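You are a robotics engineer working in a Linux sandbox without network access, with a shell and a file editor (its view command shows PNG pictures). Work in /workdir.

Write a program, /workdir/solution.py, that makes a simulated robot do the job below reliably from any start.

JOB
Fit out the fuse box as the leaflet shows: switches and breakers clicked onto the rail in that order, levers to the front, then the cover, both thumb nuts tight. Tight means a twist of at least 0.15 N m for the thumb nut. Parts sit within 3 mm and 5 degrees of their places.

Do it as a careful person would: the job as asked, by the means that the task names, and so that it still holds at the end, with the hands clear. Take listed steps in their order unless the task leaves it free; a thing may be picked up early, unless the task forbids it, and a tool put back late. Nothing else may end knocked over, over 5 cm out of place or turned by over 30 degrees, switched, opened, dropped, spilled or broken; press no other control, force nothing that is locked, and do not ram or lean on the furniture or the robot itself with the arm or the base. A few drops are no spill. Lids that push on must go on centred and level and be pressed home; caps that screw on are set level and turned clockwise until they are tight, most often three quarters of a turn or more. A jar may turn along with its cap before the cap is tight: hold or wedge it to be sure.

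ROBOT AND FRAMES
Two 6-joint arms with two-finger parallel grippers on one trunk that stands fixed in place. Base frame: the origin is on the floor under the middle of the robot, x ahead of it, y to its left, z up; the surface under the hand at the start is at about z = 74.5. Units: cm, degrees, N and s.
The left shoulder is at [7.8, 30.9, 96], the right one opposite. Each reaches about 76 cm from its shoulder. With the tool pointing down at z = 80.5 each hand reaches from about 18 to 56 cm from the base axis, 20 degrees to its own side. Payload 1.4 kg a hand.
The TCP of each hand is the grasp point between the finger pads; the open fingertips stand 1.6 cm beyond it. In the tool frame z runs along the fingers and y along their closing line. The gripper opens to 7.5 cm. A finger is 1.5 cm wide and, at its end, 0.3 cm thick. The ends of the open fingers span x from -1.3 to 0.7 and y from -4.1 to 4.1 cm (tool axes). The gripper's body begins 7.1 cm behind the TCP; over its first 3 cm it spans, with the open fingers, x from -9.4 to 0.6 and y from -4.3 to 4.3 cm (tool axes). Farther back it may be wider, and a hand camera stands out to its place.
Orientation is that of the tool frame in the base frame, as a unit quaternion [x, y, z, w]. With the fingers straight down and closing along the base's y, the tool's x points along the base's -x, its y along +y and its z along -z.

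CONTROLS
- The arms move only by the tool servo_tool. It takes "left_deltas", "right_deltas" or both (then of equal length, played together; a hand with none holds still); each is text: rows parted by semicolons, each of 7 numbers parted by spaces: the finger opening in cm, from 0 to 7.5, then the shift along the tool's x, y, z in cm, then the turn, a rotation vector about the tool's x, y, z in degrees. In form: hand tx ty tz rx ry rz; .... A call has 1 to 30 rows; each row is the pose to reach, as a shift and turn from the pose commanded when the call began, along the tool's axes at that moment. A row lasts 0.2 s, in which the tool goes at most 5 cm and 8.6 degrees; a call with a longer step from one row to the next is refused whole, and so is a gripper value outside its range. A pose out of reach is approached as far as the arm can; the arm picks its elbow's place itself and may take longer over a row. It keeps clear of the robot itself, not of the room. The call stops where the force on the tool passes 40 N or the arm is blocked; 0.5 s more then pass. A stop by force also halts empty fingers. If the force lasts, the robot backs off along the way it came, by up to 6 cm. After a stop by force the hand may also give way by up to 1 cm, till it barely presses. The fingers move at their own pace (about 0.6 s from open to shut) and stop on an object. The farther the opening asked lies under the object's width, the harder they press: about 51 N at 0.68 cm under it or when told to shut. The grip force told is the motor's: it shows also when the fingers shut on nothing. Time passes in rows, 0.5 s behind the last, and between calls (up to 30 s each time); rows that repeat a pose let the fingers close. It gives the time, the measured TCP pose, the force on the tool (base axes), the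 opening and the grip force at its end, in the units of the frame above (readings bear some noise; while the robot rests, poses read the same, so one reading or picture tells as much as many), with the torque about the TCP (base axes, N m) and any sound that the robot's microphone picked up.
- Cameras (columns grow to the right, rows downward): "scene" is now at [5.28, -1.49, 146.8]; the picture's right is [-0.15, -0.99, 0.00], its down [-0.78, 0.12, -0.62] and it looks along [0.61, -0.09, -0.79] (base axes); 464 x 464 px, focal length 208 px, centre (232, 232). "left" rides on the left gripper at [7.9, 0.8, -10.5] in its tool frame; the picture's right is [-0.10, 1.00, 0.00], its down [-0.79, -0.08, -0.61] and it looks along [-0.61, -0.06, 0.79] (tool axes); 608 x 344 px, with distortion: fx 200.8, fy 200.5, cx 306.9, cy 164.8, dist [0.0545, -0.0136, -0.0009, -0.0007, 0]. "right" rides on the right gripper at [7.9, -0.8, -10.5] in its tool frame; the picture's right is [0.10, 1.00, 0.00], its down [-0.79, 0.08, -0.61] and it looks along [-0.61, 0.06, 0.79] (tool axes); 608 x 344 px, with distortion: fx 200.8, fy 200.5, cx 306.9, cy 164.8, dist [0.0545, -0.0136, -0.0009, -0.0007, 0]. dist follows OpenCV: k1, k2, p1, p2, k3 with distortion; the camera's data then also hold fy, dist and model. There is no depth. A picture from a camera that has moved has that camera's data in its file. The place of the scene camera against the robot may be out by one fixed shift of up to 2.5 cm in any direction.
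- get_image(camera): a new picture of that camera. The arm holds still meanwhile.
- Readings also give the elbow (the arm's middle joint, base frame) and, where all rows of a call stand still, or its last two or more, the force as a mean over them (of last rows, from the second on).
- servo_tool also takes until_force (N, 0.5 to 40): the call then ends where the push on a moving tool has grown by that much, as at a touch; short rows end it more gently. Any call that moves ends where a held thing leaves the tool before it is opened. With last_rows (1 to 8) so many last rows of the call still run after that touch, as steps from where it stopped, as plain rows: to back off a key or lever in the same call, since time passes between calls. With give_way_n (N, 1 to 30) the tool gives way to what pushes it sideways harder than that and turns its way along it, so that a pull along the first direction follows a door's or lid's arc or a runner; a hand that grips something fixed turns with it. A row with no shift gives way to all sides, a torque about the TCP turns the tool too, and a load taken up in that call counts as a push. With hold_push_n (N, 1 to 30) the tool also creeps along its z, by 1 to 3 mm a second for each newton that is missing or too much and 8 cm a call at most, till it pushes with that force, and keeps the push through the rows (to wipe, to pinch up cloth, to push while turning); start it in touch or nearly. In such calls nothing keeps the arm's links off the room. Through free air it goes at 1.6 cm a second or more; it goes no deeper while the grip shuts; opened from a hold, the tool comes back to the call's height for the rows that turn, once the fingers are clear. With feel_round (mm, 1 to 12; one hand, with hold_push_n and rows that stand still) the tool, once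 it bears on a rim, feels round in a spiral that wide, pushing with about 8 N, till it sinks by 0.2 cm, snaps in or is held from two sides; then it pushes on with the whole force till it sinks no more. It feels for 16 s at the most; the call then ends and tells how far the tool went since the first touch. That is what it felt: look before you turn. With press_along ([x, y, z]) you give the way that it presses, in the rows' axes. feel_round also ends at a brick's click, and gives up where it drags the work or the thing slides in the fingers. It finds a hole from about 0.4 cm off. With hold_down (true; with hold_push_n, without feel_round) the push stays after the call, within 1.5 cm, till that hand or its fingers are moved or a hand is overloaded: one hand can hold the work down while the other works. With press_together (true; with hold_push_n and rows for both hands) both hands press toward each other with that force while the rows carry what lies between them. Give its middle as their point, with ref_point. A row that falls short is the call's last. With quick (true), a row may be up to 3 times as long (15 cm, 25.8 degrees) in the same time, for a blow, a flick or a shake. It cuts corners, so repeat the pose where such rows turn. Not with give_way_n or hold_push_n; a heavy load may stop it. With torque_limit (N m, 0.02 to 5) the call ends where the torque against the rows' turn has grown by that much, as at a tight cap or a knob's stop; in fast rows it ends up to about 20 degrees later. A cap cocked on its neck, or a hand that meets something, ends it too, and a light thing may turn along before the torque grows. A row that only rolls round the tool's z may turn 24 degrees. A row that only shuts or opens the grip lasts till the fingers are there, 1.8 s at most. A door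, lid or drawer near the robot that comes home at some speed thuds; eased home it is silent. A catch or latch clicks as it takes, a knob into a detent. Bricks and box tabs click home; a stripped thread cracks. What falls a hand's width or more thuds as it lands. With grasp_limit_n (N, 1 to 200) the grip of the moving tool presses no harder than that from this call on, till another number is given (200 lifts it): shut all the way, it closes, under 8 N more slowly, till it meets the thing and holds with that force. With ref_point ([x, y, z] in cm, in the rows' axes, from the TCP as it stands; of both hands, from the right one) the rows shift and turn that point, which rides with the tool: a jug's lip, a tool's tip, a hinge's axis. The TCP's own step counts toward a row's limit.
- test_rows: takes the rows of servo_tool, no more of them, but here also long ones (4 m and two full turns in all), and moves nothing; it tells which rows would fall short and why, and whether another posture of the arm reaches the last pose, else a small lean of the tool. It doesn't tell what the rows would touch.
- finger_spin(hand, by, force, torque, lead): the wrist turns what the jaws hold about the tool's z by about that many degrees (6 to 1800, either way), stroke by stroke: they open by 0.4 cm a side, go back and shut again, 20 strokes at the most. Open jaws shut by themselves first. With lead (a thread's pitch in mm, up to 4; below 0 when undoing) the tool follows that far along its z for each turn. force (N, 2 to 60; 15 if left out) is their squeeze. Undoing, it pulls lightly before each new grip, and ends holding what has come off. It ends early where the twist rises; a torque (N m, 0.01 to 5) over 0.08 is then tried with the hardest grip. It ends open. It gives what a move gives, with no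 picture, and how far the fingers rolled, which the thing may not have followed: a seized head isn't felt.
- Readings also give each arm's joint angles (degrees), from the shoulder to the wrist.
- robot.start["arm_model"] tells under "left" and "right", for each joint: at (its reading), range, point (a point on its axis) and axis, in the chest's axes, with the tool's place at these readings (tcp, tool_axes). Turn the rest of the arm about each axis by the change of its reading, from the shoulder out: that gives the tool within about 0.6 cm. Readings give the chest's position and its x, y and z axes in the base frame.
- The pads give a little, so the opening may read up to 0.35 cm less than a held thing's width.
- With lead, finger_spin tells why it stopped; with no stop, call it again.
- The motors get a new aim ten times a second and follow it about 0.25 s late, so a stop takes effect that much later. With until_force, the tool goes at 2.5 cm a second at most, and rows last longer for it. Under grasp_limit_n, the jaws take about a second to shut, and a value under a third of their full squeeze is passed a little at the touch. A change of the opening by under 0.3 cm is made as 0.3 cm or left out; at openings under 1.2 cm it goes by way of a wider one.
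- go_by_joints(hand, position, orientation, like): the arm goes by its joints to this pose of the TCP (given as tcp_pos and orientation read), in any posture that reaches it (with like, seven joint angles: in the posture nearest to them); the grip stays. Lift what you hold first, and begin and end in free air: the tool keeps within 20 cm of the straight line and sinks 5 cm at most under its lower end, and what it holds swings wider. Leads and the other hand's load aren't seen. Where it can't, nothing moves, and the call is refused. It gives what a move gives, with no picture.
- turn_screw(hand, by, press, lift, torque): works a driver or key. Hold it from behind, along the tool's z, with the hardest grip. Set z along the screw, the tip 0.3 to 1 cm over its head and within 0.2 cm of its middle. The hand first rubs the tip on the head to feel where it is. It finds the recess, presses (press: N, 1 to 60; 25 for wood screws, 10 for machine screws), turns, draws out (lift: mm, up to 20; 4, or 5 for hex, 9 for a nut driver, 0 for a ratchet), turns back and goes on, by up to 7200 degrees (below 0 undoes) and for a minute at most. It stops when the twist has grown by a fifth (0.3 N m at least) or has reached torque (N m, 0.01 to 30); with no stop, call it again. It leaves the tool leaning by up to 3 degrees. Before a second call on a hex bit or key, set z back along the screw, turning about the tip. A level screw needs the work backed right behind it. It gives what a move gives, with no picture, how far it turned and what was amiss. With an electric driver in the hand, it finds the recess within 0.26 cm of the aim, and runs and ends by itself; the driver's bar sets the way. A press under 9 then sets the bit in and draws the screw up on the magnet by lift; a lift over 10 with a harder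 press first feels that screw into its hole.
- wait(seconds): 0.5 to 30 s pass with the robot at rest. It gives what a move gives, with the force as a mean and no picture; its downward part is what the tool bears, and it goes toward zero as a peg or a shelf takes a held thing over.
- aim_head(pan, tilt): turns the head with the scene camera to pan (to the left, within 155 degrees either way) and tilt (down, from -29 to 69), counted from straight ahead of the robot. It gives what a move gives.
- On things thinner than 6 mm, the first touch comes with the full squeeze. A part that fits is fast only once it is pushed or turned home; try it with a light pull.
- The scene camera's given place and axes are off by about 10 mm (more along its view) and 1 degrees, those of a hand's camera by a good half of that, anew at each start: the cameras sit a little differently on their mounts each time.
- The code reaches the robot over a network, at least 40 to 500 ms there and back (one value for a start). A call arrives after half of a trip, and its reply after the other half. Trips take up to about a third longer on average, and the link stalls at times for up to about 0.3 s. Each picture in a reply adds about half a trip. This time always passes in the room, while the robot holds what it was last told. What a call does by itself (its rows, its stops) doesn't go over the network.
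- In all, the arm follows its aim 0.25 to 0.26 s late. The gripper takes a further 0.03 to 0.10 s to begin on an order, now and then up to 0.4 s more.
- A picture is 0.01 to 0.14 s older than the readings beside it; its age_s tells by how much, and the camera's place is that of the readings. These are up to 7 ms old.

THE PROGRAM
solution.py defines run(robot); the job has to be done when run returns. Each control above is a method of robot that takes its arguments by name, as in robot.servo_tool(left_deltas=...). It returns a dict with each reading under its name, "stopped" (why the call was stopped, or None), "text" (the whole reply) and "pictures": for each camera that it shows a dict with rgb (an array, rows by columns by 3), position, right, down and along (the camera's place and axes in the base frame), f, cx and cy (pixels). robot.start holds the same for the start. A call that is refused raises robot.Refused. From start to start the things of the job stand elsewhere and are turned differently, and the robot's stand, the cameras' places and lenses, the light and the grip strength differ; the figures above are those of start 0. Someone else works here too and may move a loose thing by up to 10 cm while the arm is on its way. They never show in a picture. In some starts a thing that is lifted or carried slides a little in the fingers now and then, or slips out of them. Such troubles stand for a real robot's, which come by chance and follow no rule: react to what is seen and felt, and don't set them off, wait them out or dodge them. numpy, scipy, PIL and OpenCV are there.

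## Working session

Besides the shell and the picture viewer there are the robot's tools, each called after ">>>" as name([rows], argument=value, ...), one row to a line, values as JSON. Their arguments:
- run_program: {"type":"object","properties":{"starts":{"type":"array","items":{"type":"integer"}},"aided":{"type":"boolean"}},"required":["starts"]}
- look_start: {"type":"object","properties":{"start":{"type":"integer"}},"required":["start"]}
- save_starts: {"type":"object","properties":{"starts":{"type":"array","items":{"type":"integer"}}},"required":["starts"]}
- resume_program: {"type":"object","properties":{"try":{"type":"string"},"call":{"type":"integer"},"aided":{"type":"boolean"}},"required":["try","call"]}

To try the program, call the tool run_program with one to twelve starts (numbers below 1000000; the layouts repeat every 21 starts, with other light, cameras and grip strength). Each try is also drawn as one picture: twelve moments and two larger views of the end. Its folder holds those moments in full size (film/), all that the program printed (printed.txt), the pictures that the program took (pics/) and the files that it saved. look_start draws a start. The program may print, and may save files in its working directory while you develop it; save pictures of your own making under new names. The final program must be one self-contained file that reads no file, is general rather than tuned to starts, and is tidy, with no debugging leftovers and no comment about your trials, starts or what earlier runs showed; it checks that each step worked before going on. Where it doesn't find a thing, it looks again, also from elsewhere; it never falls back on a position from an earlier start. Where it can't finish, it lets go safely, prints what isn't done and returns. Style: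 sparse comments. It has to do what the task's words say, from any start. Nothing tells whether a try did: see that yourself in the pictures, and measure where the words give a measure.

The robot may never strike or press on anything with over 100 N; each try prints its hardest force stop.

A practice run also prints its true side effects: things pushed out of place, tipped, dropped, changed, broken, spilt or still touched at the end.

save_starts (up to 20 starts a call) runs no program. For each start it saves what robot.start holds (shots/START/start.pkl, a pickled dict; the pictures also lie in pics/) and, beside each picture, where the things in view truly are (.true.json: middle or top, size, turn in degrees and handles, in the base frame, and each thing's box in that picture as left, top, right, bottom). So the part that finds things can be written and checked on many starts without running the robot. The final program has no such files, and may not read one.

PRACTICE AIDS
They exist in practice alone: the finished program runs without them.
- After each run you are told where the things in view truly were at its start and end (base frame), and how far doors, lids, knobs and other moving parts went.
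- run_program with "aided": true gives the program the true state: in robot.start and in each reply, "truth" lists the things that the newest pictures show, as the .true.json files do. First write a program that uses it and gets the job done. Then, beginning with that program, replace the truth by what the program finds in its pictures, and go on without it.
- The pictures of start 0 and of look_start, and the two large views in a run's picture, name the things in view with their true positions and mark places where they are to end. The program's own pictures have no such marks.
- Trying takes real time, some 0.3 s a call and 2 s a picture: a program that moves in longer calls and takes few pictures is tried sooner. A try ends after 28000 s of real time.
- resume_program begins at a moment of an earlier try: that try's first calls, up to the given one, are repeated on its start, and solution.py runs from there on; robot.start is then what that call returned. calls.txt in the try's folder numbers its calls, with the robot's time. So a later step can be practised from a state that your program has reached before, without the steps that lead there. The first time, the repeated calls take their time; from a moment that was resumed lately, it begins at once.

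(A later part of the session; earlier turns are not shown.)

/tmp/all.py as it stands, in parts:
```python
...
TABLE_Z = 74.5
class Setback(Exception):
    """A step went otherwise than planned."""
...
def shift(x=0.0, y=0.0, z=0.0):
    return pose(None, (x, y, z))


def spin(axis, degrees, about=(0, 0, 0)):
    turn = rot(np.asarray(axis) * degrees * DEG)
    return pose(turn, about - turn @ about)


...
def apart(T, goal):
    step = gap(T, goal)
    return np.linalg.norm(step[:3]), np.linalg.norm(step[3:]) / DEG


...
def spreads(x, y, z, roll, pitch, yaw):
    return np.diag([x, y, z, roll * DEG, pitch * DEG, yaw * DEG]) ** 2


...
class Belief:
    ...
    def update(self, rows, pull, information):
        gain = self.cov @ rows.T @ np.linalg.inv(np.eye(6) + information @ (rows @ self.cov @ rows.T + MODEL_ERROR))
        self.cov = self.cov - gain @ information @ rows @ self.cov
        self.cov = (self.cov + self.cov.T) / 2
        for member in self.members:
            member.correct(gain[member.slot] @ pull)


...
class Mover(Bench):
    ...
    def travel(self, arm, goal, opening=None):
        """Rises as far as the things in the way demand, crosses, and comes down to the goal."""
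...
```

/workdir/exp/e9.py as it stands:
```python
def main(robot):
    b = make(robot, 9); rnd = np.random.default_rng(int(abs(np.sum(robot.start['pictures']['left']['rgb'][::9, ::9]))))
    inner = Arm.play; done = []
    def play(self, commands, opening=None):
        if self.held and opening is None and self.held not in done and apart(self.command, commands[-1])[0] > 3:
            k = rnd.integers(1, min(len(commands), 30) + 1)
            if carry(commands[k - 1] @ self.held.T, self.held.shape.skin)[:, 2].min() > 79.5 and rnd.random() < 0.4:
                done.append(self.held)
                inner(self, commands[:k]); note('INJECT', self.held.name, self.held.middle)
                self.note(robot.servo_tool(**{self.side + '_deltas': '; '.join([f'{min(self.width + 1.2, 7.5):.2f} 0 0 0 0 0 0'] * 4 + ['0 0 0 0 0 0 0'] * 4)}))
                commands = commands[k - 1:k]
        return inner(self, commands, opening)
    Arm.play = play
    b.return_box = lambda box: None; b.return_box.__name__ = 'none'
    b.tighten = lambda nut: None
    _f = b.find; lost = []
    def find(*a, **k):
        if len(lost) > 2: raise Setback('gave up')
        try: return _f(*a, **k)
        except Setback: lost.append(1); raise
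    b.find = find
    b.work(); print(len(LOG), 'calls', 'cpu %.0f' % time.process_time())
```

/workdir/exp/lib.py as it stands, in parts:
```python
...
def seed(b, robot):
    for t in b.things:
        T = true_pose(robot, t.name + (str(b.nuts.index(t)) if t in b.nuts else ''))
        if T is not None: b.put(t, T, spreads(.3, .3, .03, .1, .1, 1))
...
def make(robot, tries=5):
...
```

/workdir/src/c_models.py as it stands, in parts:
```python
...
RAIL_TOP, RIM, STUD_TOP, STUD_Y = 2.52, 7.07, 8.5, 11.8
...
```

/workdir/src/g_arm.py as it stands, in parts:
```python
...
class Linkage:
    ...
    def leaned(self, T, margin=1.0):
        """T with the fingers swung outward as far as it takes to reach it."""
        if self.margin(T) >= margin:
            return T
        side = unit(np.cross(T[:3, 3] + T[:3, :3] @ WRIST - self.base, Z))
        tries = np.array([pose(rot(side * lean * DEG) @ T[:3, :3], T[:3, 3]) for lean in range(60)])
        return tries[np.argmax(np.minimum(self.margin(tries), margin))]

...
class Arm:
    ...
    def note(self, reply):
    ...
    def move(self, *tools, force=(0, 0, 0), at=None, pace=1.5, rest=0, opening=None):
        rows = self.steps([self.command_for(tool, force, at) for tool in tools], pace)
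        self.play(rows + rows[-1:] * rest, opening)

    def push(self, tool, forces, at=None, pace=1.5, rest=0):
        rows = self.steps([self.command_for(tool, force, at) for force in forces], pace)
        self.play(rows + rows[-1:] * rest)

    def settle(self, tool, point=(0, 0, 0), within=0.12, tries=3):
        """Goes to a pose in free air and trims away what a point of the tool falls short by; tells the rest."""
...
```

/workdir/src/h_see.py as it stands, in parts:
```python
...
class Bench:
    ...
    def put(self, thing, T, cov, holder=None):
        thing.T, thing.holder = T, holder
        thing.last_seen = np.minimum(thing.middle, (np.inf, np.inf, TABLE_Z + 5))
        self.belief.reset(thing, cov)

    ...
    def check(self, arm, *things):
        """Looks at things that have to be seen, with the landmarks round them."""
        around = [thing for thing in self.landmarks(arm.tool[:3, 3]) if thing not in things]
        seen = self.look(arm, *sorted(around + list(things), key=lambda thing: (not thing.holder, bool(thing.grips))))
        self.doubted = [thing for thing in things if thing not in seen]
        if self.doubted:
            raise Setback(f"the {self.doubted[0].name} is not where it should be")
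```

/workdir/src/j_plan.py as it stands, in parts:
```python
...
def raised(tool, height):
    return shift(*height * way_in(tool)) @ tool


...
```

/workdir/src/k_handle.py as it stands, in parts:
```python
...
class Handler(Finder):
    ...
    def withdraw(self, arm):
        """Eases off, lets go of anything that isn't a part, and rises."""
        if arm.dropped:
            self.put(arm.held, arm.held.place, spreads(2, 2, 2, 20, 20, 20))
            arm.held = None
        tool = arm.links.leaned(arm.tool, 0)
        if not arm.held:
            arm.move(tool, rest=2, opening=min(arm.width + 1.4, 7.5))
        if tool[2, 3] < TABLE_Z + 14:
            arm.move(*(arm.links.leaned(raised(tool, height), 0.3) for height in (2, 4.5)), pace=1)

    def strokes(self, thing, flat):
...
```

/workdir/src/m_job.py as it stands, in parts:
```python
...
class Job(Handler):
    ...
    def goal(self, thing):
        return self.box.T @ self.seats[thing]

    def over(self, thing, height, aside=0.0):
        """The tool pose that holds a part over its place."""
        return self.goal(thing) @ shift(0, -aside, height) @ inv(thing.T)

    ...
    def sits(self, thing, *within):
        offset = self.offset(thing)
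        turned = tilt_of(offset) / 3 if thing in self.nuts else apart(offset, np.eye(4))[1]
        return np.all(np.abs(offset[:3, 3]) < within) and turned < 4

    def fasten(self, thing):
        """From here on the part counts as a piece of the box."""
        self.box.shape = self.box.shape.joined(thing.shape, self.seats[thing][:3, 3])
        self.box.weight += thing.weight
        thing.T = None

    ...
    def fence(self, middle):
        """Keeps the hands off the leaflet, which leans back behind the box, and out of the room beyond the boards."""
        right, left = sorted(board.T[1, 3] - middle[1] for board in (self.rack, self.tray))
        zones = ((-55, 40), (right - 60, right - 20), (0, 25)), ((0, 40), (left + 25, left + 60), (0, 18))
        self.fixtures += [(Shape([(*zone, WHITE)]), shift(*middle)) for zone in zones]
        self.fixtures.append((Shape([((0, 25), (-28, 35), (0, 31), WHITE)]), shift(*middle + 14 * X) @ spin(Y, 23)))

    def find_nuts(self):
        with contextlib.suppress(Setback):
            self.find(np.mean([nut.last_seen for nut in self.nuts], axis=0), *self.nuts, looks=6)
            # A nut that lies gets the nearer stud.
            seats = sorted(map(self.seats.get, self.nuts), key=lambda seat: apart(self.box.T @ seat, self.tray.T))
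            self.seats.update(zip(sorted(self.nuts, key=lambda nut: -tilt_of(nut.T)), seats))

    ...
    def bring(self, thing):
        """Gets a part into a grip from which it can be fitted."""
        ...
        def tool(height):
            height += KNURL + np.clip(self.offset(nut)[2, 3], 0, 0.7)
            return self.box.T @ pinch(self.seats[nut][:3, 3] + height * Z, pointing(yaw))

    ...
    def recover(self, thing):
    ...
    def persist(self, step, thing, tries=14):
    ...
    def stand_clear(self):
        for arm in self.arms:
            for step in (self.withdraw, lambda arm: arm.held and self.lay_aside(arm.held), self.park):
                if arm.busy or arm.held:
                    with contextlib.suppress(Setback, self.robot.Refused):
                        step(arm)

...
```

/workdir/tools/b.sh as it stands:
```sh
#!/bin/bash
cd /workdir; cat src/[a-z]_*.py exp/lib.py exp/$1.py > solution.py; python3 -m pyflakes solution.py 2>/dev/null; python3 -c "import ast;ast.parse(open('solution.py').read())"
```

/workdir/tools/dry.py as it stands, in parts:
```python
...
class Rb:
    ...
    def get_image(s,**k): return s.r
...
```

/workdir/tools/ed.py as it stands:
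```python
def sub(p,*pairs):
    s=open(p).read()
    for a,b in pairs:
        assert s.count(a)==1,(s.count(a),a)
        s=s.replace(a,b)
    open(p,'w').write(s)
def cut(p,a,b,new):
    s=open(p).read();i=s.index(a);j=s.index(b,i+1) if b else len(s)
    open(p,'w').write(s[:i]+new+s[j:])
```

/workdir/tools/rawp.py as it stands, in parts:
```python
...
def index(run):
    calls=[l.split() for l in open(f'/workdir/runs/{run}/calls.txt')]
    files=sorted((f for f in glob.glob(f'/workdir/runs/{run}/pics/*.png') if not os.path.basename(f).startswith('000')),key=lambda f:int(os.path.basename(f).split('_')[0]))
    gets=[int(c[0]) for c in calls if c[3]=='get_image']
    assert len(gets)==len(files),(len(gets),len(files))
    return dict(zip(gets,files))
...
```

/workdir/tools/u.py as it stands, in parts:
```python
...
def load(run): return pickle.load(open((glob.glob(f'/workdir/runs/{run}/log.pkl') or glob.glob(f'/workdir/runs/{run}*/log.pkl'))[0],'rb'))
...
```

View /workdir/v/a.png

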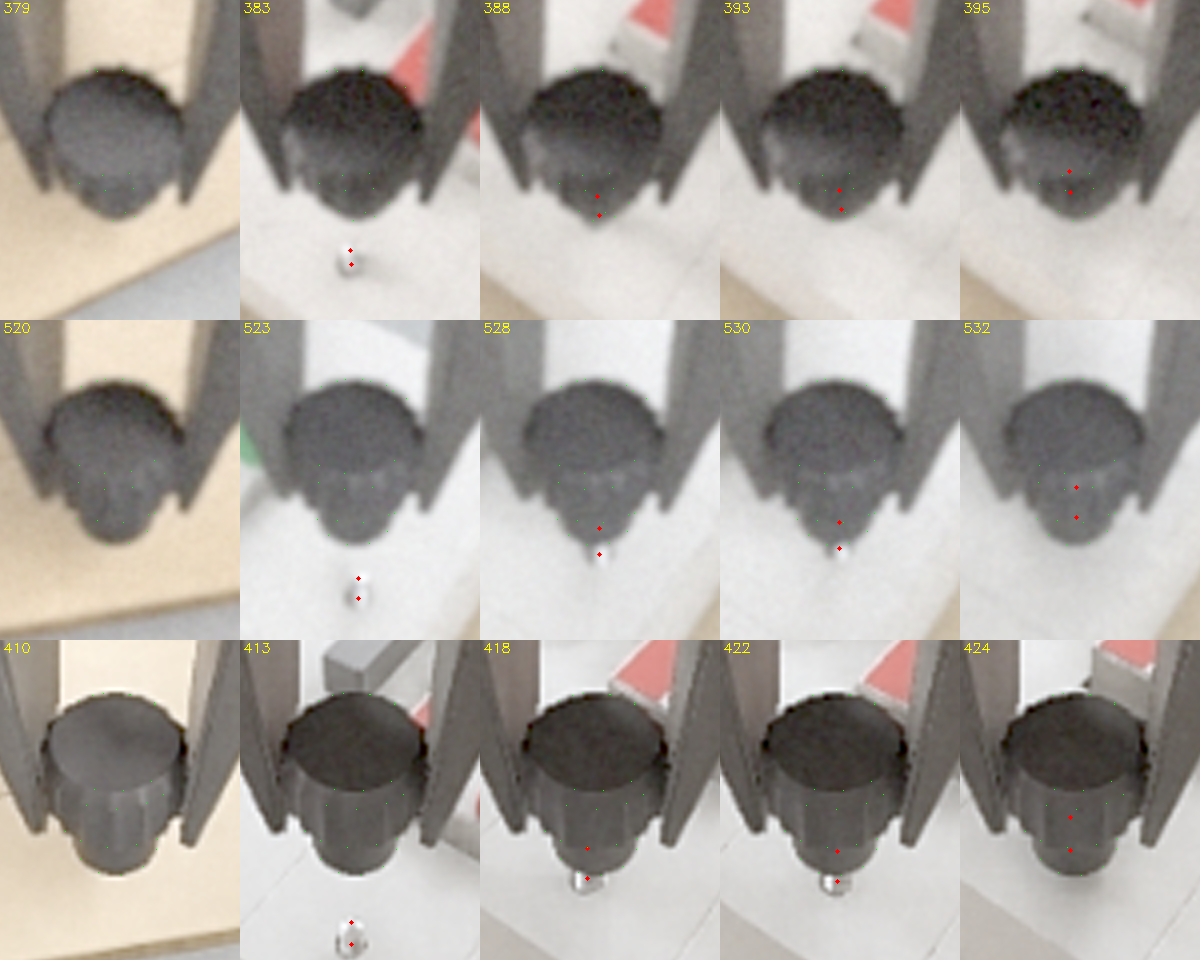

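```bash
cd /workdir && cp solution.py v/solution_025.py; ls exp; grep -l "arm_model\|start.pkl" exp/*; for r in runs/017_*; do echo $r; grep "REL thumb" $r/notes.txt | awk '{print}' | cut -c1-175 | sed -n 4,8p; done | head -24
```

```text
e1.py
e10.py
e2.py
e3.py
e4.py
e5.py
e6.py
e7.py
e8.py
e9.py
lib.py
lib0.py
exp/lib0.py
runs/017_start22
[382] REL thumb nut [-10.   -14.55  -6.49 -88.24  51.07  92.33] TRUE [-10.8 -25.    1.2] yaw 119.0 tilt 90 box [38.8 -1.7] 0 TRUE [ -3.8 -41.2   1.1] yaw 269.0 tilt 75 box [38
[384] REL thumb nut [-10.01 -14.54  -6.47 -89.3   51.55  91.75] TRUE [-10.8 -25.    1.2] yaw 119.0 tilt 90 box [38.8 -1.7] 0 TRUE [ -3.8 -41.2   1.1] yaw 269.0 tilt 75 box [38
[389] REL thumb nut [-10.11 -14.83  -4.17 -90.01  52.24  91.06] TRUE [-10.9 -25.2   3.5] yaw 119.0 tilt 90 box [38.8 -1.7] 0 TRUE [ -3.8 -41.2   1.1] yaw 269.0 tilt 75 box [38
[393] REL thumb nut [-0.43 -0.25  4.59  0.39  0.63 -0.11] TRUE [  0.3 -12.1  13.6] yaw 26.0 tilt 1 box [38.8 -1.7] 0 TRUE [ -3.8 -41.2   1.1] yaw 269.0 tilt 75 box [38.8 -1.7]
[398] REL thumb nut [-0.07  0.02  1.83  0.65  0.37 -0.01] TRUE [  0.  -11.8  10.8] yaw 26.0 tilt 1 box [38.8 -1.7] 0 TRUE [ -3.8 -41.2   1.1] yaw 269.0 tilt 75 box [38.8 -1.7]
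runs/017_start23
[366] REL thumb nut [-0.58 -0.34  4.47  0.04  0.4  -0.03] TRUE [  4.04 -37.68   2.3 ] yaw -1.0 tilt 0 box [38.3 -3.9] 1 TRUE [  0.39 -12.31  13.4 ] yaw 26.0 tilt 1 box [38.3 -
[369] REL thumb nut [-0.14 -0.05  1.77 -0.28  0.17  0.16] TRUE [  4.04 -37.68   2.3 ] yaw -1.0 tilt 0 box [38.3 -3.9] 1 TRUE [ -0.01 -12.    10.8 ] yaw 26.0 tilt 1 box [38.3 -
[374] REL thumb nut [-0.05 -0.04  1.51 -0.28  0.18  0.19] TRUE [  4.04 -37.68   2.3 ] yaw -1.0 tilt 0 box [38.3 -3.9] 1 TRUE [ -0.01 -11.9   10.5 ] yaw 26.0 tilt 1 box [38.3 -
[376] REL thumb nut [-0.02 -0.01  0.39  0.1   0.91  0.22] TRUE [  4.04 -37.68   2.3 ] yaw -1.0 tilt 0 box [38.3 -3.9] 1 TRUE [ -0.11 -11.8    9.4 ] yaw 26.0 tilt 0 box [38.3 -
[380] REL thumb nut [ 0.07 -0.01  0.24  0.37  0.19  0.16] TRUE [  4.04 -37.68   2.3 ] yaw -1.0 tilt 0 box [38.3 -3.9] 1 TRUE [ -0.11 -11.8    9.4 ] yaw 26.0 tilt 0 box [38.3 -
runs/017_start24
[395] REL thumb nut [-0.31  0.06  4.35 -0.15  0.6   0.19] TRUE [ 0.09 11.61 13.3 ] yaw -62.0 tilt 1 box [38.6 -2.3] -2 TRUE [  5.16 -38.74   2.1 ] yaw 172.0 tilt 90 box [38.6 
[398] REL thumb nut [ 0.02 -0.09  1.82 -0.19  0.1   0.1 ] TRUE [ 0.18 11.91 10.8 ] yaw -62.0 tilt 1 box [38.6 -2.3] -2 TRUE [  5.16 -38.74   2.1 ] yaw 172.0 tilt 90 box [38.6 
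[400] REL thumb nut [-0.03 -0.06  1.51  0.01  0.17  0.03] TRUE [ 0.18 11.91 10.5 ] yaw -62.0 tilt 1 box [38.6 -2.3] -2 TRUE [  5.16 -38.74   2.1 ] yaw 172.0 tilt 90 box [38.6 
[402] REL thumb nut [-0.04  0.03  0.38  0.06  0.14 -0.02] TRUE [ 0.09 11.81  9.4 ] yaw -62.0 tilt 0 box [38.6 -2.3] -2 TRUE [  5.16 -38.74   2.1 ] yaw 172.0 tilt 90 box [38.6 
[406] REL thumb nut [-0.06  0.04  0.34 -0.25  0.3   0.01] TRUE [ 0.09 11.81  9.4 ] yaw -62.0 tilt 0 box [38.6 -2.3] -2 TRUE [  5.16 -38.74   2.1 ] yaw 172.0 tilt 90 box [38.6 
runs/017_start25
[302] REL thumb nut [ 0.05  0.    4.72 -0.08 -0.02 -0.2 ] TRUE [ 0.11 11.8  13.6 ] yaw 164.0 tilt 0 box [37.8 -4.2] 1 TRUE [ -1.37 -44.28   2.1 ] yaw 44.0 tilt 90 box [37.8 -4
[307] REL thumb nut [-0.   -0.03  1.74 -0.28 -0.09  0.01] TRUE [ 0.11 11.8  10.7 ] yaw 164.0 tilt 0 box [37.8 -4.2] 1 TRUE [ -1.37 -44.28   2.1 ] yaw 44.0 tilt 90 box [37.8 -4
[312] REL thumb nut [ 0.02 -0.    1.55 -0.24  0.01  0.04] TRUE [ 0.11 11.8  10.5 ] yaw 164.0 tilt 0 box [37.8 -4.2] 1 TRUE [ -1.37 -44.28   2.1 ] yaw 44.0 tilt 90 box [37.8 -4
[314] REL thumb nut [-0.12 -0.03  0.39 -0.18  0.3   0.11] TRUE [ 0.01 11.8   9.4 ] yaw 164.0 tilt 0 box [37.8 -4.2] 1 TRUE [ -1.37 -44.28   2.1 ] yaw 44.0 tilt 90 box [37.8 -4
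[318] REL thumb nut [-0.12 -0.04  0.27 -0.17 -0.06  0.01] TRUE [ 0.01 11.8   9.4 ] yaw 164.0 tilt 0 box [37.8 -4.2] 1 TRUE [ -1.37 -44.28   2.1 ] yaw 44.0 tilt 90 box [37.8 -4
```

>>> save_starts(starts=[47])

```text
shots/47: start.pkl, pics/000_scene.true.json, pics/000_right.true.json, pics/000_left.true.json
```

```bash
cd /workdir && python3 - <<'EOF'
import re,glob,numpy as np
np.set_printoptions(precision=2,suppress=True,linewidth=200)
rows=[]
for f in sorted(glob.glob('runs/0[12]*/notes.txt')):
    prev=None
    for l in open(f):
        if 'REL thumb' not in l: continue
        vs=[np.array(x.split(),float) for x in re.findall(r'\[([-\d. e+]+)\]',l)]
        n,est=int(vs[0][0]),vs[1];tr=[v for v in vs[2:] if len(v)==3]
        if prev is not None and 1.2<prev[2]<2.1 and np.hypot(*prev[:2])<.4 and est[2]<prev[2]-.3 and est[2]<1.25:
            tr=[v for v in tr if abs(abs(v[1])-11.8)<1 and v[2]>8.5]
            rows.append((est[2],f[5:16],n,est[:2],max([v[2] for v in tr],default=0)-8.9))
        prev=est
rows.sort(key=lambda r:r[0]);print(len(rows),np.array([r[0] for r in rows]));print(np.array([r[4] for r in rows]))
for r in rows[-6:]: print(r)
EOF
grep -n "start.pkl\|arm_model" exp/lib0.py | head -3
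```

```text
50 [0.09 0.19 0.22 0.24 0.26 0.26 0.26 0.27 0.27 0.27 0.28 0.29 0.3  0.32 0.33 0.34 0.35 0.36 0.38 0.38 0.38 0.38 0.39 0.39 0.4  0.4  0.4  0.41 0.41 0.42 0.42 0.43 0.44 0.45 0.45 0.47 0.47 0.48 0.48
 0.48 0.49 0.49 0.49 0.5  0.5  0.55 0.56 0.57 0.71 1.18]
[0.5 0.5 0.5 0.5 0.5 0.5 0.5 0.5 0.5 0.5 0.5 0.5 0.5 0.5 0.5 0.5 0.5 0.5 0.5 0.5 0.5 0.5 0.5 0.5 0.5 0.5 0.5 0.5 0.5 0.5 0.5 0.5 0.5 0.5 0.5 0.5 0.5 0.5 0.5 0.5 0.5 0.5 0.5 0.5 0.5 0.5 0.5 0.5 0.5
 1.2]
(np.float64(0.5), '021_start31', 554, array([-0.01, -0.13]), np.float64(0.5))
(np.float64(0.55), '016_start18', 472, array([-0.04, -0.01]), np.float64(0.5))
(np.float64(0.56), '014_start8/', 125, array([-0.02,  0.1 ]), np.float64(0.5))
(np.float64(0.57), '015_start14', 376, array([-0.05,  0.07]), np.float64(0.5))
(np.float64(0.71), '013_start2/', 374, array([-0.19, -0.04]), np.float64(0.5))
(np.float64(1.18), '015_start11', 417, array([ 0.12, -0.03]), np.float64(1.1999999999999993))
8:        if 'arm_model' in robot.start: s.kin=Kin(robot.start,side)
```

```bash
cd /workdir && python3 - <<'EOF'
import pickle,numpy as np
s=pickle.load(open('shots/47/start.pkl','rb'))
am={k:{'point':np.array(s['arm_model'][k]['point']).tolist()} for k in ('left','right')}
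open('exp/e11.py','w').write(f'AM = {am!r}\n'+'''
def main(robot):
    st = dict(robot.start); st.update(robot.wait(seconds=0.5)); st['arm_model'] = AM
    st['pictures'] = {c: robot.get_image(camera=c)['pictures'][c] for c in ('left', 'right', 'scene')}
    robot.start = st
    b = make(robot); seed(b, robot)
    if b.box.T is None: b.put(b.box, b.cover.T @ shift(z=-RIM), spreads(.3, .3, .03, .1, .1, 1))
    b.fence(np.array([54, -7.5, TABLE_Z])); b.home = b.box.T; b.left.busy = False
    for part in b.breakers + [b.cover]: b.fasten(part)
    b.find_nuts(); nut = b.nuts[0]
    for dx, dy in ((0, 0), (-.2, 0), (0, .25), (.25, 0), (0, -.25), (-.3, .1), (.2, .25), (.25, -.25), (-.3, -.3), (0, .45), (0, 0), (-.15, -.1)):
      try:
        note('TRIAL', dx, dy); off = shift(dx, dy)
        arm = b.bring(nut); b.travel(arm, b.over(nut, 4.5)); b.check(arm, nut, b.box)
        for h in (1.8, 1.55):
            arm.settle(off @ b.over(nut, h), nut.T[:3, 3], 0.08); b.check(arm, b.box)
        middle = b.goal(nut)[:3, 3]
        note('STAGE lower'); arm.move(off @ b.over(nut, 0.4), force=-2 * Z, at=middle, pace=0.3, rest=2); b.check(arm, b.box)
        for size in (1.5, 2.5):
            note('STAGE wiggle', size)
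            arm.push(off @ b.over(nut, 0.4), [(size * np.cos(a), size * np.sin(a), -1) for a in range(8)] + [-2 * Z], middle, pace=0.5, rest=2); b.check(arm, b.box)
        note('STAGE tug'); arm.push(off @ b.over(nut, 0.4), [2.5 * arm.tool[:3, 1] - Z], middle, pace=0.5, rest=2); b.check(arm, b.box)
        note('STAGE up'); arm.move(arm.tool); arm.move(shift(z=3) @ arm.tool, pace=0.7)
      except Setback as e:
        with contextlib.suppress(Setback): b.recover(nut)
''')
EOF
bash tools/b.sh e11
```

```text
(no output)
```

>>> resume_program(try="025_start47", call=367, aided=true)

```text
start 47: the program ran to its end; ended at 1389 s after 330 calls; force stops 0; side effects: sb nut is still touched; picture: runs/027_start47/film.png
truly, at the start (base frame, cm): fuse box cover middle [53.5, -40.5, 77.5], turned -90.0 degrees; red main switch middle [58.5, 31.8, 79.3], turned -91.0 degrees; orange safety switch middle [58.7, 46.8, 79.3], turned -91.0 degrees; purple breaker middle [47.0, 36.5, 79.3], turned -91.0 degrees; yellow breaker middle [47.1, 48.0, 79.3], turned -91.0 degrees; blue breaker middle [58.6, 39.3, 79.3], turned -91.0 degrees; black breaker middle [46.9, 31.0, 79.3], turned -91.0 degrees; green breaker middle [47.0, 42.3, 79.3], turned -91.0 degrees; thumb nut middle [43.0, -35.5, 76.8], turned -90.0 degrees; thumb nut middle [43.0, -45.5, 76.8], turned -90.0 degrees; fuse box middle [54.0, -7.5, 78.8], turned -90.0 degrees; breaker board middle [52.8, 39.4, 75.3], turned -91.0 degrees
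truly, at the end (base frame, cm): fuse box cover middle [32.1, -37.3, 83.2], turned -119.0 degrees; red main switch middle [35.3, -31.7, 80.9], turned -119.0 degrees; orange safety switch middle [33.5, -34.9, 80.8], turned -119.0 degrees; purple breaker middle [32.2, -37.2, 80.8], turned -119.0 degrees; yellow breaker middle [31.3, -38.8, 80.7], turned -119.0 degrees; blue breaker middle [30.4, -40.4, 80.7], turned -119.0 degrees; black breaker middle [29.6, -41.9, 80.7], turned -119.0 degrees; green breaker middle [28.7, -43.5, 80.6], turned -119.0 degrees; thumb nut middle [25.0, -43.5, 95.2], turned -75.0 degrees; thumb nut middle [43.1, -45.9, 76.8], turned -90.0 degrees; fuse box middle [32.3, -37.2, 79.3], turned -119.0 degrees; cover board middle [51.5, -40.8, 75.6], turned -90.0 degrees; fuse box leaflet middle [78.3, -13.3, 87.8], turned -93.0 degrees
truly, parts that move: vice handle turns from 0 (shut) to 4900 (open) degrees: 0 at the start, 0 to 0 on the way, 0 at the end; vice jaw slides from -2 (shut) to 55 (open) mm: -2 at the start, -2 to -2 on the way, -2 at the end
```

```bash
cd /workdir && cp v/solution_025.py solution.py && cat > tools/nutlog.py <<'EOF'
import re,sys,numpy as np
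np.set_printoptions(precision=2,suppress=True,linewidth=200)
stage=''
for l in open(f'/workdir/runs/{sys.argv[1]}/notes.txt'):
    if 'TRIAL' in l or 'SETBACK' in l or 'finge ' in l or 'heard' in l: print(l.strip()[:170]);stage=''
    if 'STAGE' in l: stage=l.split('STAGE')[1].strip()
    if 'REL thumb' in l:
        vs=[np.array(x.split(),float) for x in re.findall(r'\[([-\d. e+]+)\]',l)]
        tr=sorted((v for v in vs[2:] if len(v)==3),key=lambda v:-v[2])
        if vs[1][2]>-3 and tr and (stage or len(sys.argv)>2): print('  ',int(vs[0][0]),stage,vs[1][:5],'true',tr[0]-(0,11.8*np.sign(tr[0][1]),8.9),'box',vs[-1])
EOF
python3 tools/nutlog.py 027_start47 all | head -70
```

```text
[8] TRIAL 0 0
   22  [ 0.24  0.3   4.14 -0.13 -0.4 ] true [-0.1 -0.4  4.5] box [38.7 -2.5]
   27  [ 0.   -0.06  1.67  0.09  0.25] true [-0.2  0.   2.1] box [38.7 -2.5]
   29  [-0.01 -0.08  1.48  0.17  0.23] true [-0.2  0.   1.9] box [38.7 -2.5]
   31 lower [-0.14  0.03  0.08  0.41  0.48] true [-0.1  0.   0.5] box [38.7 -2.5]
   33 wiggle 1.5 [-0.13  0.03  0.09  0.27  0.29] true [-0.1  0.   0.5] box [38.7 -2.5]
   36 wiggle 2.5 [-0.14  0.02  0.1   0.36  0.33] true [-0.1  0.   0.5] box [38.7 -2.5]
   38 tug [-0.15  0.02  0.11  0.19  0.23] true [-0.1  0.   0.5] box [38.7 -2.5]
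[40] TRIAL -0.2 0
   44  [ 0.32 -0.1   4.37 -0.22 -0.31] true [-0.5 -0.2  4.8] box [38.7 -2.5]
   49  [ 0.1  -0.16  1.79  0.04  0.09] true [-0.4 -0.1  2.2] box [38.7 -2.5]
   54  [ 0.16 -0.18  1.46  0.04  0.03] true [-0.4 -0.1  1.9] box [38.7 -2.5]
   56 lower [ 0.14 -0.18  0.66  0.03  0.19] true [-0.4 -0.1  1.1] box [38.7 -2.5]
   58 wiggle 1.5 [-0.18  0.03  0.09  0.22  0.65] true [-0.1  0.   0.5] box [38.7 -2.5]
   61 wiggle 2.5 [-0.19  0.01  0.09  0.03  0.49] true [-0.1  0.   0.5] box [38.7 -2.5]
   63 tug [-0.19  0.02  0.08 -0.21  0.82] true [-0.1  0.   0.5] box [38.7 -2.5]
[65] TRIAL 0 0.25
   69  [ 0.22 -0.06  4.66 -0.37 -0.12] true [-0.4 -0.1  5.1] box [38.7 -2.5]
   74  [-0.29 -0.28  1.61 -0.16  0.1 ] true [-0.2  0.3  2. ] box [38.7 -2.5]
   79  [-0.23 -0.29  1.58 -0.25 -0.12] true [-0.2  0.3  2. ] box [38.7 -2.5]
   81 lower [-0.29 -0.2   0.7  -0.07  0.25] true [-0.1  0.2  1.1] box [38.7 -2.5]
   83 wiggle 1.5 [-0.14  0.02  0.11  0.01 -0.34] true [-0.1  0.   0.5] box [38.7 -2.5]
   86 wiggle 2.5 [-0.14  0.02  0.1  -0.06 -0.33] true [-0.1  0.   0.5] box [38.7 -2.5]
   88 tug [-0.14  0.01  0.1  -0.27 -0.26] true [-0.1  0.   0.5] box [38.7 -2.5]
[90] TRIAL 0.25 0
   94  [ 0.16 -0.13  4.38 -0.34 -0.14] true [-0.4 -0.1  4.8] box [38.7 -2.5]
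   99  [-0.25  0.02  1.75 -0.18  0.16] true [0.  0.1 2.1] box [38.7 -2.5]
   104  [-0.21  0.2   1.6  -0.18  0.16] true [ 0.1 -0.1  2. ] box [38.7 -2.5]
   106 lower [-0.22  0.2   0.61 -0.28 -0.06] true [ 0.1 -0.1  1. ] box [38.7 -2.5]
   108 wiggle 1.5 [-0.13  0.01  0.08 -0.56 -0.34] true [0.  0.  0.5] box [38.7 -2.5]
   111 wiggle 2.5 [-0.13  0.01  0.07 -0.58 -0.59] true [0.  0.  0.5] box [38.7 -2.5]
   113 tug [-0.12  0.01  0.07 -0.77 -0.44] true [0.  0.  0.5] box [38.7 -2.5]
[115] TRIAL 0 -0.25
   118  [0.19 0.06 4.26 0.18 1.29] true [-0.3 -0.3  4.7] box [38.7 -2.5]
   122  [ 0.14  0.08  1.81 -0.11  0.12] true [-0.2 -0.3  2.3] box [38.7 -2.5]
   127  [ 0.08  0.11  1.55 -0.1   0.1 ] true [-0.1 -0.2  2. ] box [38.7 -2.5]
   129 lower [-0.03  0.19  0.56 -0.08  0.3 ] true [ 0.  -0.2  1. ] box [38.7 -2.5]
   131 wiggle 1.5 [-0.18  0.02  0.03 -0.36  0.44] true [0.  0.  0.5] box [38.7 -2.5]
   134 wiggle 2.5 [-0.19  0.01  0.04 -0.43  0.49] true [0.  0.  0.5] box [38.7 -2.5]
   136 tug [-0.18  0.01  0.03 -0.84  0.42] true [0.  0.  0.5] box [38.7 -2.5]
[138] TRIAL -0.3 0.1
   142  [ 0.29 -0.17  4.49 -0.53 -0.09] true [-0.5 -0.1  4.9] box [38.7 -2.5]
   147  [ 0.18 -0.29  1.68 -0.41  0.1 ] true [-0.5  0.   2.2] box [38.7 -2.5]
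   151  [ 0.08 -0.27  1.53 -0.43 -0.03] true [-0.4  0.   2. ] box [38.7 -2.5]
   153 lower [-0.07 -0.32  0.63 -0.21  0.32] true [-0.3  0.1  1.1] box [38.7 -2.5]
   155 wiggle 1.5 [-0.18  0.    0.15  0.65  0.38] true [-0.1  0.   0.6] box [38.7 -2.5]
   158 wiggle 2.5 [-0.15  0.05  0.03  0.46  0.13] true [0.  0.  0.5] box [38.7 -2.5]
   160 tug [-0.16  0.03  0.03  0.33  0.12] true [0.  0.  0.5] box [38.7 -2.5]
[162] TRIAL 0.2 0.25
   166  [ 0.24 -0.11  4.44 -0.27 -0.16] true [-0.5 -0.2  4.8] box [38.7 -2.5]
   170  [-0.3   0.    1.77 -0.12  0.02] true [0.1 0.1 2.2] box [38.7 -2.5]
   175  [-0.25 -0.04  1.44 -0.17 -0.15] true [0.  0.1 1.9] box [38.7 -2.5]
   177 lower [-0.27 -0.08  0.53 -0.05  0.23] true [0.  0.1 1. ] box [38.7 -2.5]
   179 wiggle 1.5 [-0.17 -0.03  0.22  0.04 -0.22] true [0.  0.  0.7] box [38.7 -2.5]
   182 wiggle 2.5 [-0.14  0.04  0.02  0.32 -0.14] true [0.  0.  0.5] box [38.7 -2.5]
   184 tug [-0.14  0.04  0.04  0.19 -0.31] true [0.  0.  0.5] box [38.7 -2.5]
[186] TRIAL 0.25 -0.25
   190  [ 0.14 -0.21  4.44 -0.33 -0.23] true [-0.4  0.   4.9] box [38.7 -2.5]
   193  [-0.01  0.22  1.84 -0.1   0.25] true [ 0.  -0.2  2.3] box [38.7 -2.5]
   195  [ 0.02  0.3   1.54 -0.06  0.26] true [ 0.1 -0.3  2. ] box [38.7 -2.5]
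   197 lower [ 0.    0.33  0.63 -0.05  0.2 ] true [ 0.1 -0.3  1.1] box [38.7 -2.5]
   199 wiggle 1.5 [ 0.2   0.57  0.64  0.25 -0.09] true [ 0.1 -0.6  1.1] box [38.7 -2.5]
   202 wiggle 2.5 [-0.92  0.71 -0.08  0.36  1.85] true [1.  0.  0.3] box [38.7 -2.5]
   204 tug [-1.14  0.3  -0.11 -0.67  2.31] true [0.8 0.4 0.3] box [38.7 -2.5]
[206] TRIAL -0.3 -0.3
   209  [ 0.21 -0.02  4.35 -0.55 -0.13] true [-0.3 -0.2  4.8] box [38.7 -2.5]
   213  [ 0.42 -0.04  1.76 -0.16  0.24] true [-0.5 -0.4  2.2] box [38.7 -2.5]
   218  [ 0.53 -0.08  1.41 -0.18  0.14] true [-0.6 -0.4  1.9] box [38.7 -2.5]
   220 lower [ 0.52 -0.08  0.6  -0.3   0.  ] true [-0.6 -0.4  1.1] box [38.7 -2.5]
   222 wiggle 1.5 [ 0.77  0.31 -0.12  0.55 -0.7 ] true [-0.5 -0.9  0.4] box [38.7 -2.5]
```

```bash
cd /workdir && python3 tools/nutlog.py 027_start47 all | sed -n '71,130p'; grep -n "^\[2[89][0-9]\]\|^\[27[0-9]\]" runs/027_start47/notes.txt | grep servo | cut -c1-150 | head -24
```

```text
   225 wiggle 2.5 [ 0.54  0.78 -0.07  1.32 -0.38] true [ 0.  -1.   0.4] box [38.7 -2.5]
   227 tug [ 0.55  0.78 -0.06  1.19 -0.4 ] true [ 0.  -1.   0.4] box [38.7 -2.5]
[229] TRIAL 0 0.45
   233  [ 0.28 -0.03  4.62  0.04  0.12] true [-0.3 -0.2  5.1] box [38.7 -2.5]
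   237  [-0.31 -0.44  1.77  0.08  0.28] true [-0.2  0.4  2.2] box [38.7 -2.5]
   240  [-0.36 -0.43  1.54  0.07  0.33] true [-0.2  0.5  2. ] box [38.7 -2.5]
   242 lower [-0.35 -0.45  0.6  -0.01  0.09] true [-0.2  0.5  1.1] box [38.7 -2.5]
   244 wiggle 1.5 [-0.07 -0.31  0.59  0.18 -0.32] true [-0.3  0.2  1.1] box [38.7 -2.5]
   247 wiggle 2.5 [-0.16  0.05  0.03  0.63 -0.4 ] true [0.  0.  0.5] box [38.7 -2.5]
   249 tug [-0.15  0.05  0.01  0.41 -0.25] true [0.  0.  0.5] box [38.7 -2.5]
[251] TRIAL 0 0
   255  [ 0.13 -0.19  4.32 -0.08 -0.01] true [-0.3  0.   4.8] box [38.7 -2.5]
   260  [ 0.08 -0.16  1.72  0.03  0.04] true [-0.3  0.   2.2] box [38.7 -2.5]
   264  [-0.01 -0.01  1.53  0.07 -0.03] true [-0.1 -0.1  2. ] box [38.7 -2.5]
   266 lower [-0.14  0.02  0.03 -0.03  0.13] true [0.  0.  0.5] box [38.7 -2.5]
   268 wiggle 1.5 [-0.16  0.01  0.03 -0.08  0.28] true [0.  0.  0.5] box [38.7 -2.5]
   271 wiggle 2.5 [-0.17 -0.    0.04 -0.34  0.28] true [0.  0.  0.5] box [38.7 -2.5]
   273 tug [-0.17 -0.01  0.05 -0.59  0.35] true [0.  0.  0.5] box [38.7 -2.5]
[275] TRIAL -0.15 -0.1
[278] SETBACK the fuse box is not where it should be
   278  [-0.27  0.07  1.05 -0.24 -1.28] true [0.1 0.2 1.2] box [38.8 -2.5]
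[284] SETBACK the fuse box is not where it should be
[330] SETBACK a pose is out of reach
524:[270] servo r t=1045.6 [39.0, -14.16, 84.47] F [-0.41, 0.36, 0.42] g 2.24 50.1   
529:[272] servo r t=1048.0 [38.87, -13.94, 84.51] F [0.99, -1.25, -0.79] g 2.24 49.8   
534:[274] servo r t=1049.7 [38.98, -14.09, 84.5] F [-0.9, 0.3, -1.0] g 2.24 49.9   
535:[275] servo r t=1051.3 [38.91, -14.04, 84.67] F [-2.6, -4.0, -13.6] g 2.24 49.9   
538:[276] servo r t=1053.9 [39.1, -14.01, 85.45] F [-3.6, -2.4, -17.2] g 2.27 49.9   
539:[277] servo r t=1054.7 [39.08, -13.84, 85.49] F [2.2, 1.7, -17.3] g 2.27 49.8   
545:[279] servo r t=1057.2 [39.2, -13.83, 85.96] F [-1.1, 0.7, -18.9] g 2.27 49.8   
548:[281] servo r t=1058.7 [39.13, -14.1, 84.76] F [-3.7, -4.6, -15.8] g 2.24 50.5   
549:[282] servo r t=1062.5 [27.28, -44.76, 93.72] F [1.4, 1.7, -24.6] g 2.52 50.0   
550:[283] servo l t=1066.6 [36.76, -1.82, 93.56] F [0.3, 0.8, -0.2] g 7.49 0.1   
555:[285] servo l t=1070.0 [36.15, -1.13, 92.72] F [1.2, 0.0, 0.1] g 7.49 0.1   
558:[287] servo l t=1086.0 [36.76, -1.96, 92.73] F [0.7, -1.2, 0.2] g 7.49 0.0   
561:[289] servo l t=1100.6 [39.13, -5.64, 89.37] F [-0.9, 1.2, -0.4] g 7.49 0.0   
564:[291] servo l t=1116.5 [31.22, -7.63, 90.81] F [-0.4, 1.6, -0.7] g 7.49 0.0   
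567:[293] servo l t=1132.2 [44.34, 7.0, 90.75] F [-2.8, 1.1, -0.6] g 7.49 0.0   
570:[295] servo l t=1147.5 [30.34, 9.06, 90.45] F [-0.3, 0.1, -0.3] g 7.49 0.0   
573:[297] servo l t=1162.3 [49.56, -6.15, 89.74] F [-3.1, 2.5, -1.2] g 7.49 0.0   
576:[299] servo l t=1177.7 [24.89, -3.5, 99.31] F [1.1, -1.9, 0.9] g 7.49 0.1   
```

```bash
cd /workdir && python3 - <<'EOF'
import sys;sys.path.insert(0,'tools')
from ed import sub
sub('src/m_job.py',('''        for size in (1.5, 2.5):
            if not self.sits(thing, 0.3, 0.3, seated):
''','''        for size in (1.5, 2.5):
            # A nut that is perched on the stud's tip looks seated; worked round, it either sinks or slides off.
            if thing in self.nuts or not self.sits(thing, 0.3, 0.3, seated):
'''))
sub('src/k_handle.py',('''lets go of anything that isn't a part, and rises."""''','''lets go of anything that isn't a loose part, and rises."""'''),
('''        if tool[2, 3] < TABLE_Z + 14:
            arm.move(*(arm.links.leaned(raised(tool, height), 0.3) for height in (2, 4.5)), pace=1)
''','''        if tool[2, 3] > TABLE_Z + 14:
            return
        for height in (3, 4.5):
            with contextlib.suppress(Setback):
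                arm.move(arm.links.leaned(raised(tool, height), 0.3), pace=1)
            if arm.held and apart(tool, arm.tool)[0] < height - 2.2:
                arm.move(tool)  # the part has caught, so it stays where it is
                return self.release(arm)
'''))
s=open('exp/e11.py').read();i=s.index('    b.find_nuts()')
open('exp/e12.py','w').write(s[:i]+'''    b.home = shift(54, -7.5, TABLE_Z); b.find_nuts()
    _release, _over, todo = b.release, b.over, [1]
    def release(arm, *a):
        if todo and arm.held is b.nuts[0]:
            todo.pop(); note('TRIAL catch')
            arm.move(spin(Z, -60, arm.held.middle) @ arm.tool, force=-2 * Z, pace=1)
            b.doubted = [b.box]; raise Setback('injected')
        return _release(arm, *a)
    b.release = release
    b.over = lambda thing, *a: shift(-0.17, 0) @ _over(thing, *a)
    for nut in b.nuts: print(b.persist(b.fit_nut, nut))
    print(b.persist(b.return_box, b.box)); b.stand_clear()
''')
EOF
bash tools/b.sh e12
```

```text
(no output)
```

>>> resume_program(try="025_start47", call=367, aided=true)

```text
start 47: the program ran to its end; ended at 1425 s after 192 calls; force stops 0; side effects: none; picture: runs/028_start47/film.png
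truly, at the start (base frame, cm): fuse box cover middle [53.5, -40.5, 77.5], turned -90.0 degrees; red main switch middle [58.5, 31.8, 79.3], turned -91.0 degrees; orange safety switch middle [58.7, 46.8, 79.3], turned -91.0 degrees; purple breaker middle [47.0, 36.5, 79.3], turned -91.0 degrees; yellow breaker middle [47.1, 48.0, 79.3], turned -91.0 degrees; blue breaker middle [58.6, 39.3, 79.3], turned -91.0 degrees; black breaker middle [46.9, 31.0, 79.3], turned -91.0 degrees; green breaker middle [47.0, 42.3, 79.3], turned -91.0 degrees; thumb nut middle [43.0, -35.5, 76.8], turned -90.0 degrees; thumb nut middle [43.0, -45.5, 76.8], turned -90.0 degrees; fuse box middle [54.0, -7.5, 78.8], turned -90.0 degrees; breaker board middle [52.8, 39.4, 75.3], turned -91.0 degrees
truly, at the end (base frame, cm): fuse box cover middle [53.3, -5.8, 82.6], turned -90.0 degrees; red main switch middle [53.3, 0.4, 80.2], turned -90.0 degrees; orange safety switch middle [53.3, -3.2, 80.2], turned -90.0 degrees; purple breaker middle [53.3, -5.9, 80.2], turned -90.0 degrees; yellow breaker middle [53.2, -7.7, 80.2], turned -90.0 degrees; blue breaker middle [53.2, -9.5, 80.2], turned -90.0 degrees; black breaker middle [53.2, -11.3, 80.2], turned -90.0 degrees; green breaker middle [53.2, -13.1, 80.2], turned -90.0 degrees; thumb nut middle [53.3, 5.9, 83.4], turned 81.0 degrees; thumb nut middle [53.2, -17.7, 83.4], turned -58.0 degrees; cover board middle [51.5, -40.5, 75.5], turned -90.0 degrees; breaker board middle [52.8, 39.4, 75.3], turned -91.0 degrees
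thumb nut, try 1: injected
True
True
True
```

```bash
cd /workdir && cat src/[a-z]_*.py > solution.py; python3 tools/nutlog.py 028_start47 all | cut -c1-200 | head -48; grep -A14 "TRIAL catch" runs/028_start47/notes.txt | grep "servo\|SETB" | cut -c1-130; grep "finge" runs/028_start47/notes.txt | cut -c90-420 | tail -3
```

```text
   22  [ 0.34 -0.02  4.22  0.41 -0.  ] true [ 0.2 -0.3  4.6] box [38.7 -2.5]
   26  [-0.03 -0.2   1.76  0.1  -0.06] true [0.1 0.  2.2] box [38.7 -2.5]
   31  [-0.07 -0.19  1.6   0.09 -0.05] true [0.1 0.1 2. ] box [38.7 -2.5]
   33  [ 0.07 -0.27  0.07 -0.27 -0.52] true [0.  0.  0.5] box [38.7 -2.5]
   35  [ 0.05 -0.26  0.08 -0.29 -0.49] true [0.  0.  0.5] box [38.7 -2.5]
   38  [ 0.07 -0.27  0.06 -0.28 -0.54] true [0.  0.  0.5] box [38.7 -2.5]
[38] TRIAL catch
[39] SETBACK injected
   53  [ 0.08  0.02  0.35 -0.03 -0.02] true [0.  0.  0.5] box [38.7 -2.5]
[57] finge l t=800.3 [38.64, 9.2, 84.59] F [-0.97, -0.15, 0.2] g 3.6 0.1 {'hand': 'left', 'by': 720, 'force': 18, 'torque': 0.22, 'lead': 0.8}  fingers rolled: 720.0 | st
   59  [ 0.06 -0.    0.24 -0.03  0.02] true [0.  0.  0.3] box [38.7 -2.5]
[64] finge l t=874.6 [38.74, 9.28, 84.72] F [-0.91, 0.19, -0.19] g 5.6 0.1 {'hand': 'left', 'by': 720, 'force': 18, 'torque': 0.22, 'lead': 0.8}  fingers rolled: 720.0 | 
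   66  [ 0.03 -0.04  0.18 -0.01  0.06] true [0.  0.  0.1] box [38.7 -2.5]
[69] finge l t=954.4 [38.95, 9.13, 84.27] F [-0.14, -0.02, 0.27] g 7.46 0.1 {'hand': 'left', 'by': 720, 'force': 18, 'torque': 0.22, 'lead': 0.8}  fingers rolled: 640.0 |
   71  [ 0.02 -0.07  0.11 -0.05  0.03] true [0. 0. 0.] box [38.7 -2.5]
[75] finge l t=1005.5 [38.92, 9.21, 84.45] F [0.22, 0.55, 0.12] g 7.49 0.0 {'hand': 'left', 'by': 720, 'force': 18, 'torque': 0.22, 'lead': 0.8} the twist at the wrist ro
   77  [ 0.   -0.04  0.05 -0.1   0.  ] true [0. 0. 0.] box [38.7 -2.5]
[82] finge l t=1026.5 [38.44, 9.06, 84.56] F [0.42, 0.29, 0.0] g 3.57 0.1 {'hand': 'left', 'by': 720, 'force': 30, 'torque': 0.22, 'lead': 0.8} the twist at the wrist ros
   84  [ 0.04 -0.05  0.01 -0.07  0.01] true [0. 0. 0.] box [38.7 -2.5]
   100  [-0.07 -0.22  4.23 -0.18  0.25] true [-0.3 -0.3  4.6] box [38.7 -2.5]
   105  [-0.08  0.07  1.75  0.09  0.03] true [-0.2  0.   2.1] box [38.7 -2.5]
   110  [-0.22 -0.05  1.4   0.    0.09] true [-0.4 -0.1  1.8] box [38.7 -2.5]
   112  [-0.2  -0.06  0.68  0.27 -0.19] true [-0.4 -0.1  1.1] box [38.7 -2.5]
   114  [ 0.11  0.14  0.11  0.23 -0.47] true [-0.1  0.   0.5] box [38.7 -2.5]
   117  [ 0.11  0.13  0.1   0.39 -0.76] true [-0.1  0.   0.5] box [38.7 -2.5]
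   121  [ 0.11  0.13  0.02  0.05 -0.25] true [-0.1  0.   0.5] box [38.7 -2.5]
   123  [ 0.1   0.12 -0.01  0.03 -0.08] true [-0.1  0.   0.5] box [38.7 -2.5]
[127] finge r t=1175.2 [39.4, -14.47, 83.81] F [0.71, -2.04, 0.72] g 7.46 0.2 {'hand': 'right', 'by': 720, 'force': 18, 'torque': 0.22, 'lead': 0.8}  fingers rolled: 720.
   129  [ 0.07  0.09 -0.06 -0.06 -0.1 ] true [-0.1  0.   0.3] box [38.7 -2.5]
[134] finge r t=1244.2 [38.99, -13.98, 84.14] F [0.39, -0.02, -0.2] g 5.71 0.0 {'hand': 'right', 'by': 720, 'force': 18, 'torque': 0.22, 'lead': 0.8}  fingers rolled: 720
   136  [ 0.04  0.07 -0.12 -0.07 -0.02] true [-0.1  0.   0.2] box [38.7 -2.5]
[140] finge r t=1306.2 [38.66, -14.03, 83.83] F [-0.52, -0.63, -0.41] g 3.6 0.1 {'hand': 'right', 'by': 720, 'force': 18, 'torque': 0.22, 'lead': 0.8}  fingers rolled: 72
   142  [ 0.01  0.04 -0.19 -0.05  0.06] true [0. 0. 0.] box [38.7 -2.5]
[147] finge r t=1330.2 [38.75, -14.25, 84.49] F [0.25, -0.07, -0.09] g 3.6 0.1 {'hand': 'right', 'by': 720, 'force': 18, 'torque': 0.22, 'lead': 0.8} the twist at the wri
   149  [ 0.03  0.05 -0.24  0.    0.08] true [0. 0. 0.] box [38.7 -2.5]
[153] finge r t=1347.6 [38.86, -14.2, 84.39] F [0.02, 0.23, 0.35] g 3.57 0.0 {'hand': 'right', 'by': 720, 'force': 30, 'torque': 0.22, 'lead': 0.8} the twist at the wrist
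   155  [ 0.02  0.08 -0.27 -0.04  0.1 ] true [0. 0. 0.] box [38.7 -2.5]
[39] servo r t=703.0 [38.66, 10.32, 84.82] F [4.7, 4.0, 3.6] g 2.31 51.0   
[39] SETBACK injected
[40] servo r t=704.4 [38.67, 10.3, 85.04] F [7.3, 6.2, -5.3] g 2.31 49.5   
[41] servo r t=705.4 [38.7, 10.31, 84.8] F [-1.1, -3.1, -1.6] g 2.31 50.2   
[42] servo r t=706.2 [38.71, 10.32, 84.9] F [6.0, 4.8, 2.2] g 2.31 49.8   
[43] servo r t=707.4 [38.67, 10.3, 84.82] F [1.08, 0.62, 0.21] g 3.71 0.0   
[44] servo r t=709.0 [38.26, 10.17, 89.1] F [0.7, 1.9, 1.8] g 3.71 0.1   
[45] servo r t=712.7 [36.88, -1.98, 91.74] F [-1.3, -0.7, -0.2] g 7.49 0.0   
[47] servo r t=717.5 [25.15, -43.88, 96.4] F [2.4, -0.6, 0.0] g 7.49 0.0   
[48] servo l t=720.9 [37.73, 8.53, 88.44] F [-1.8, 0.1, -0.1] g 7.49 0.0   
'right', 'by': 720, 'force': 18, 'torque': 0.22, 'lead': 0.8}  fingers rolled: 720.0 | strokes: 6
right', 'by': 720, 'force': 18, 'torque': 0.22, 'lead': 0.8} the twist at the wrist rose to the torque asked for fingers rolled: 55.0 | strokes: 2 | stopped: the twist at the wrist rose to the torque asked for
ght', 'by': 720, 'force': 30, 'torque': 0.22, 'lead': 0.8} the twist at the wrist rose to the torque asked for fingers rolled: 0.0 | strokes: 2 | stopped: the twist at the wrist rose to the torque asked for
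```

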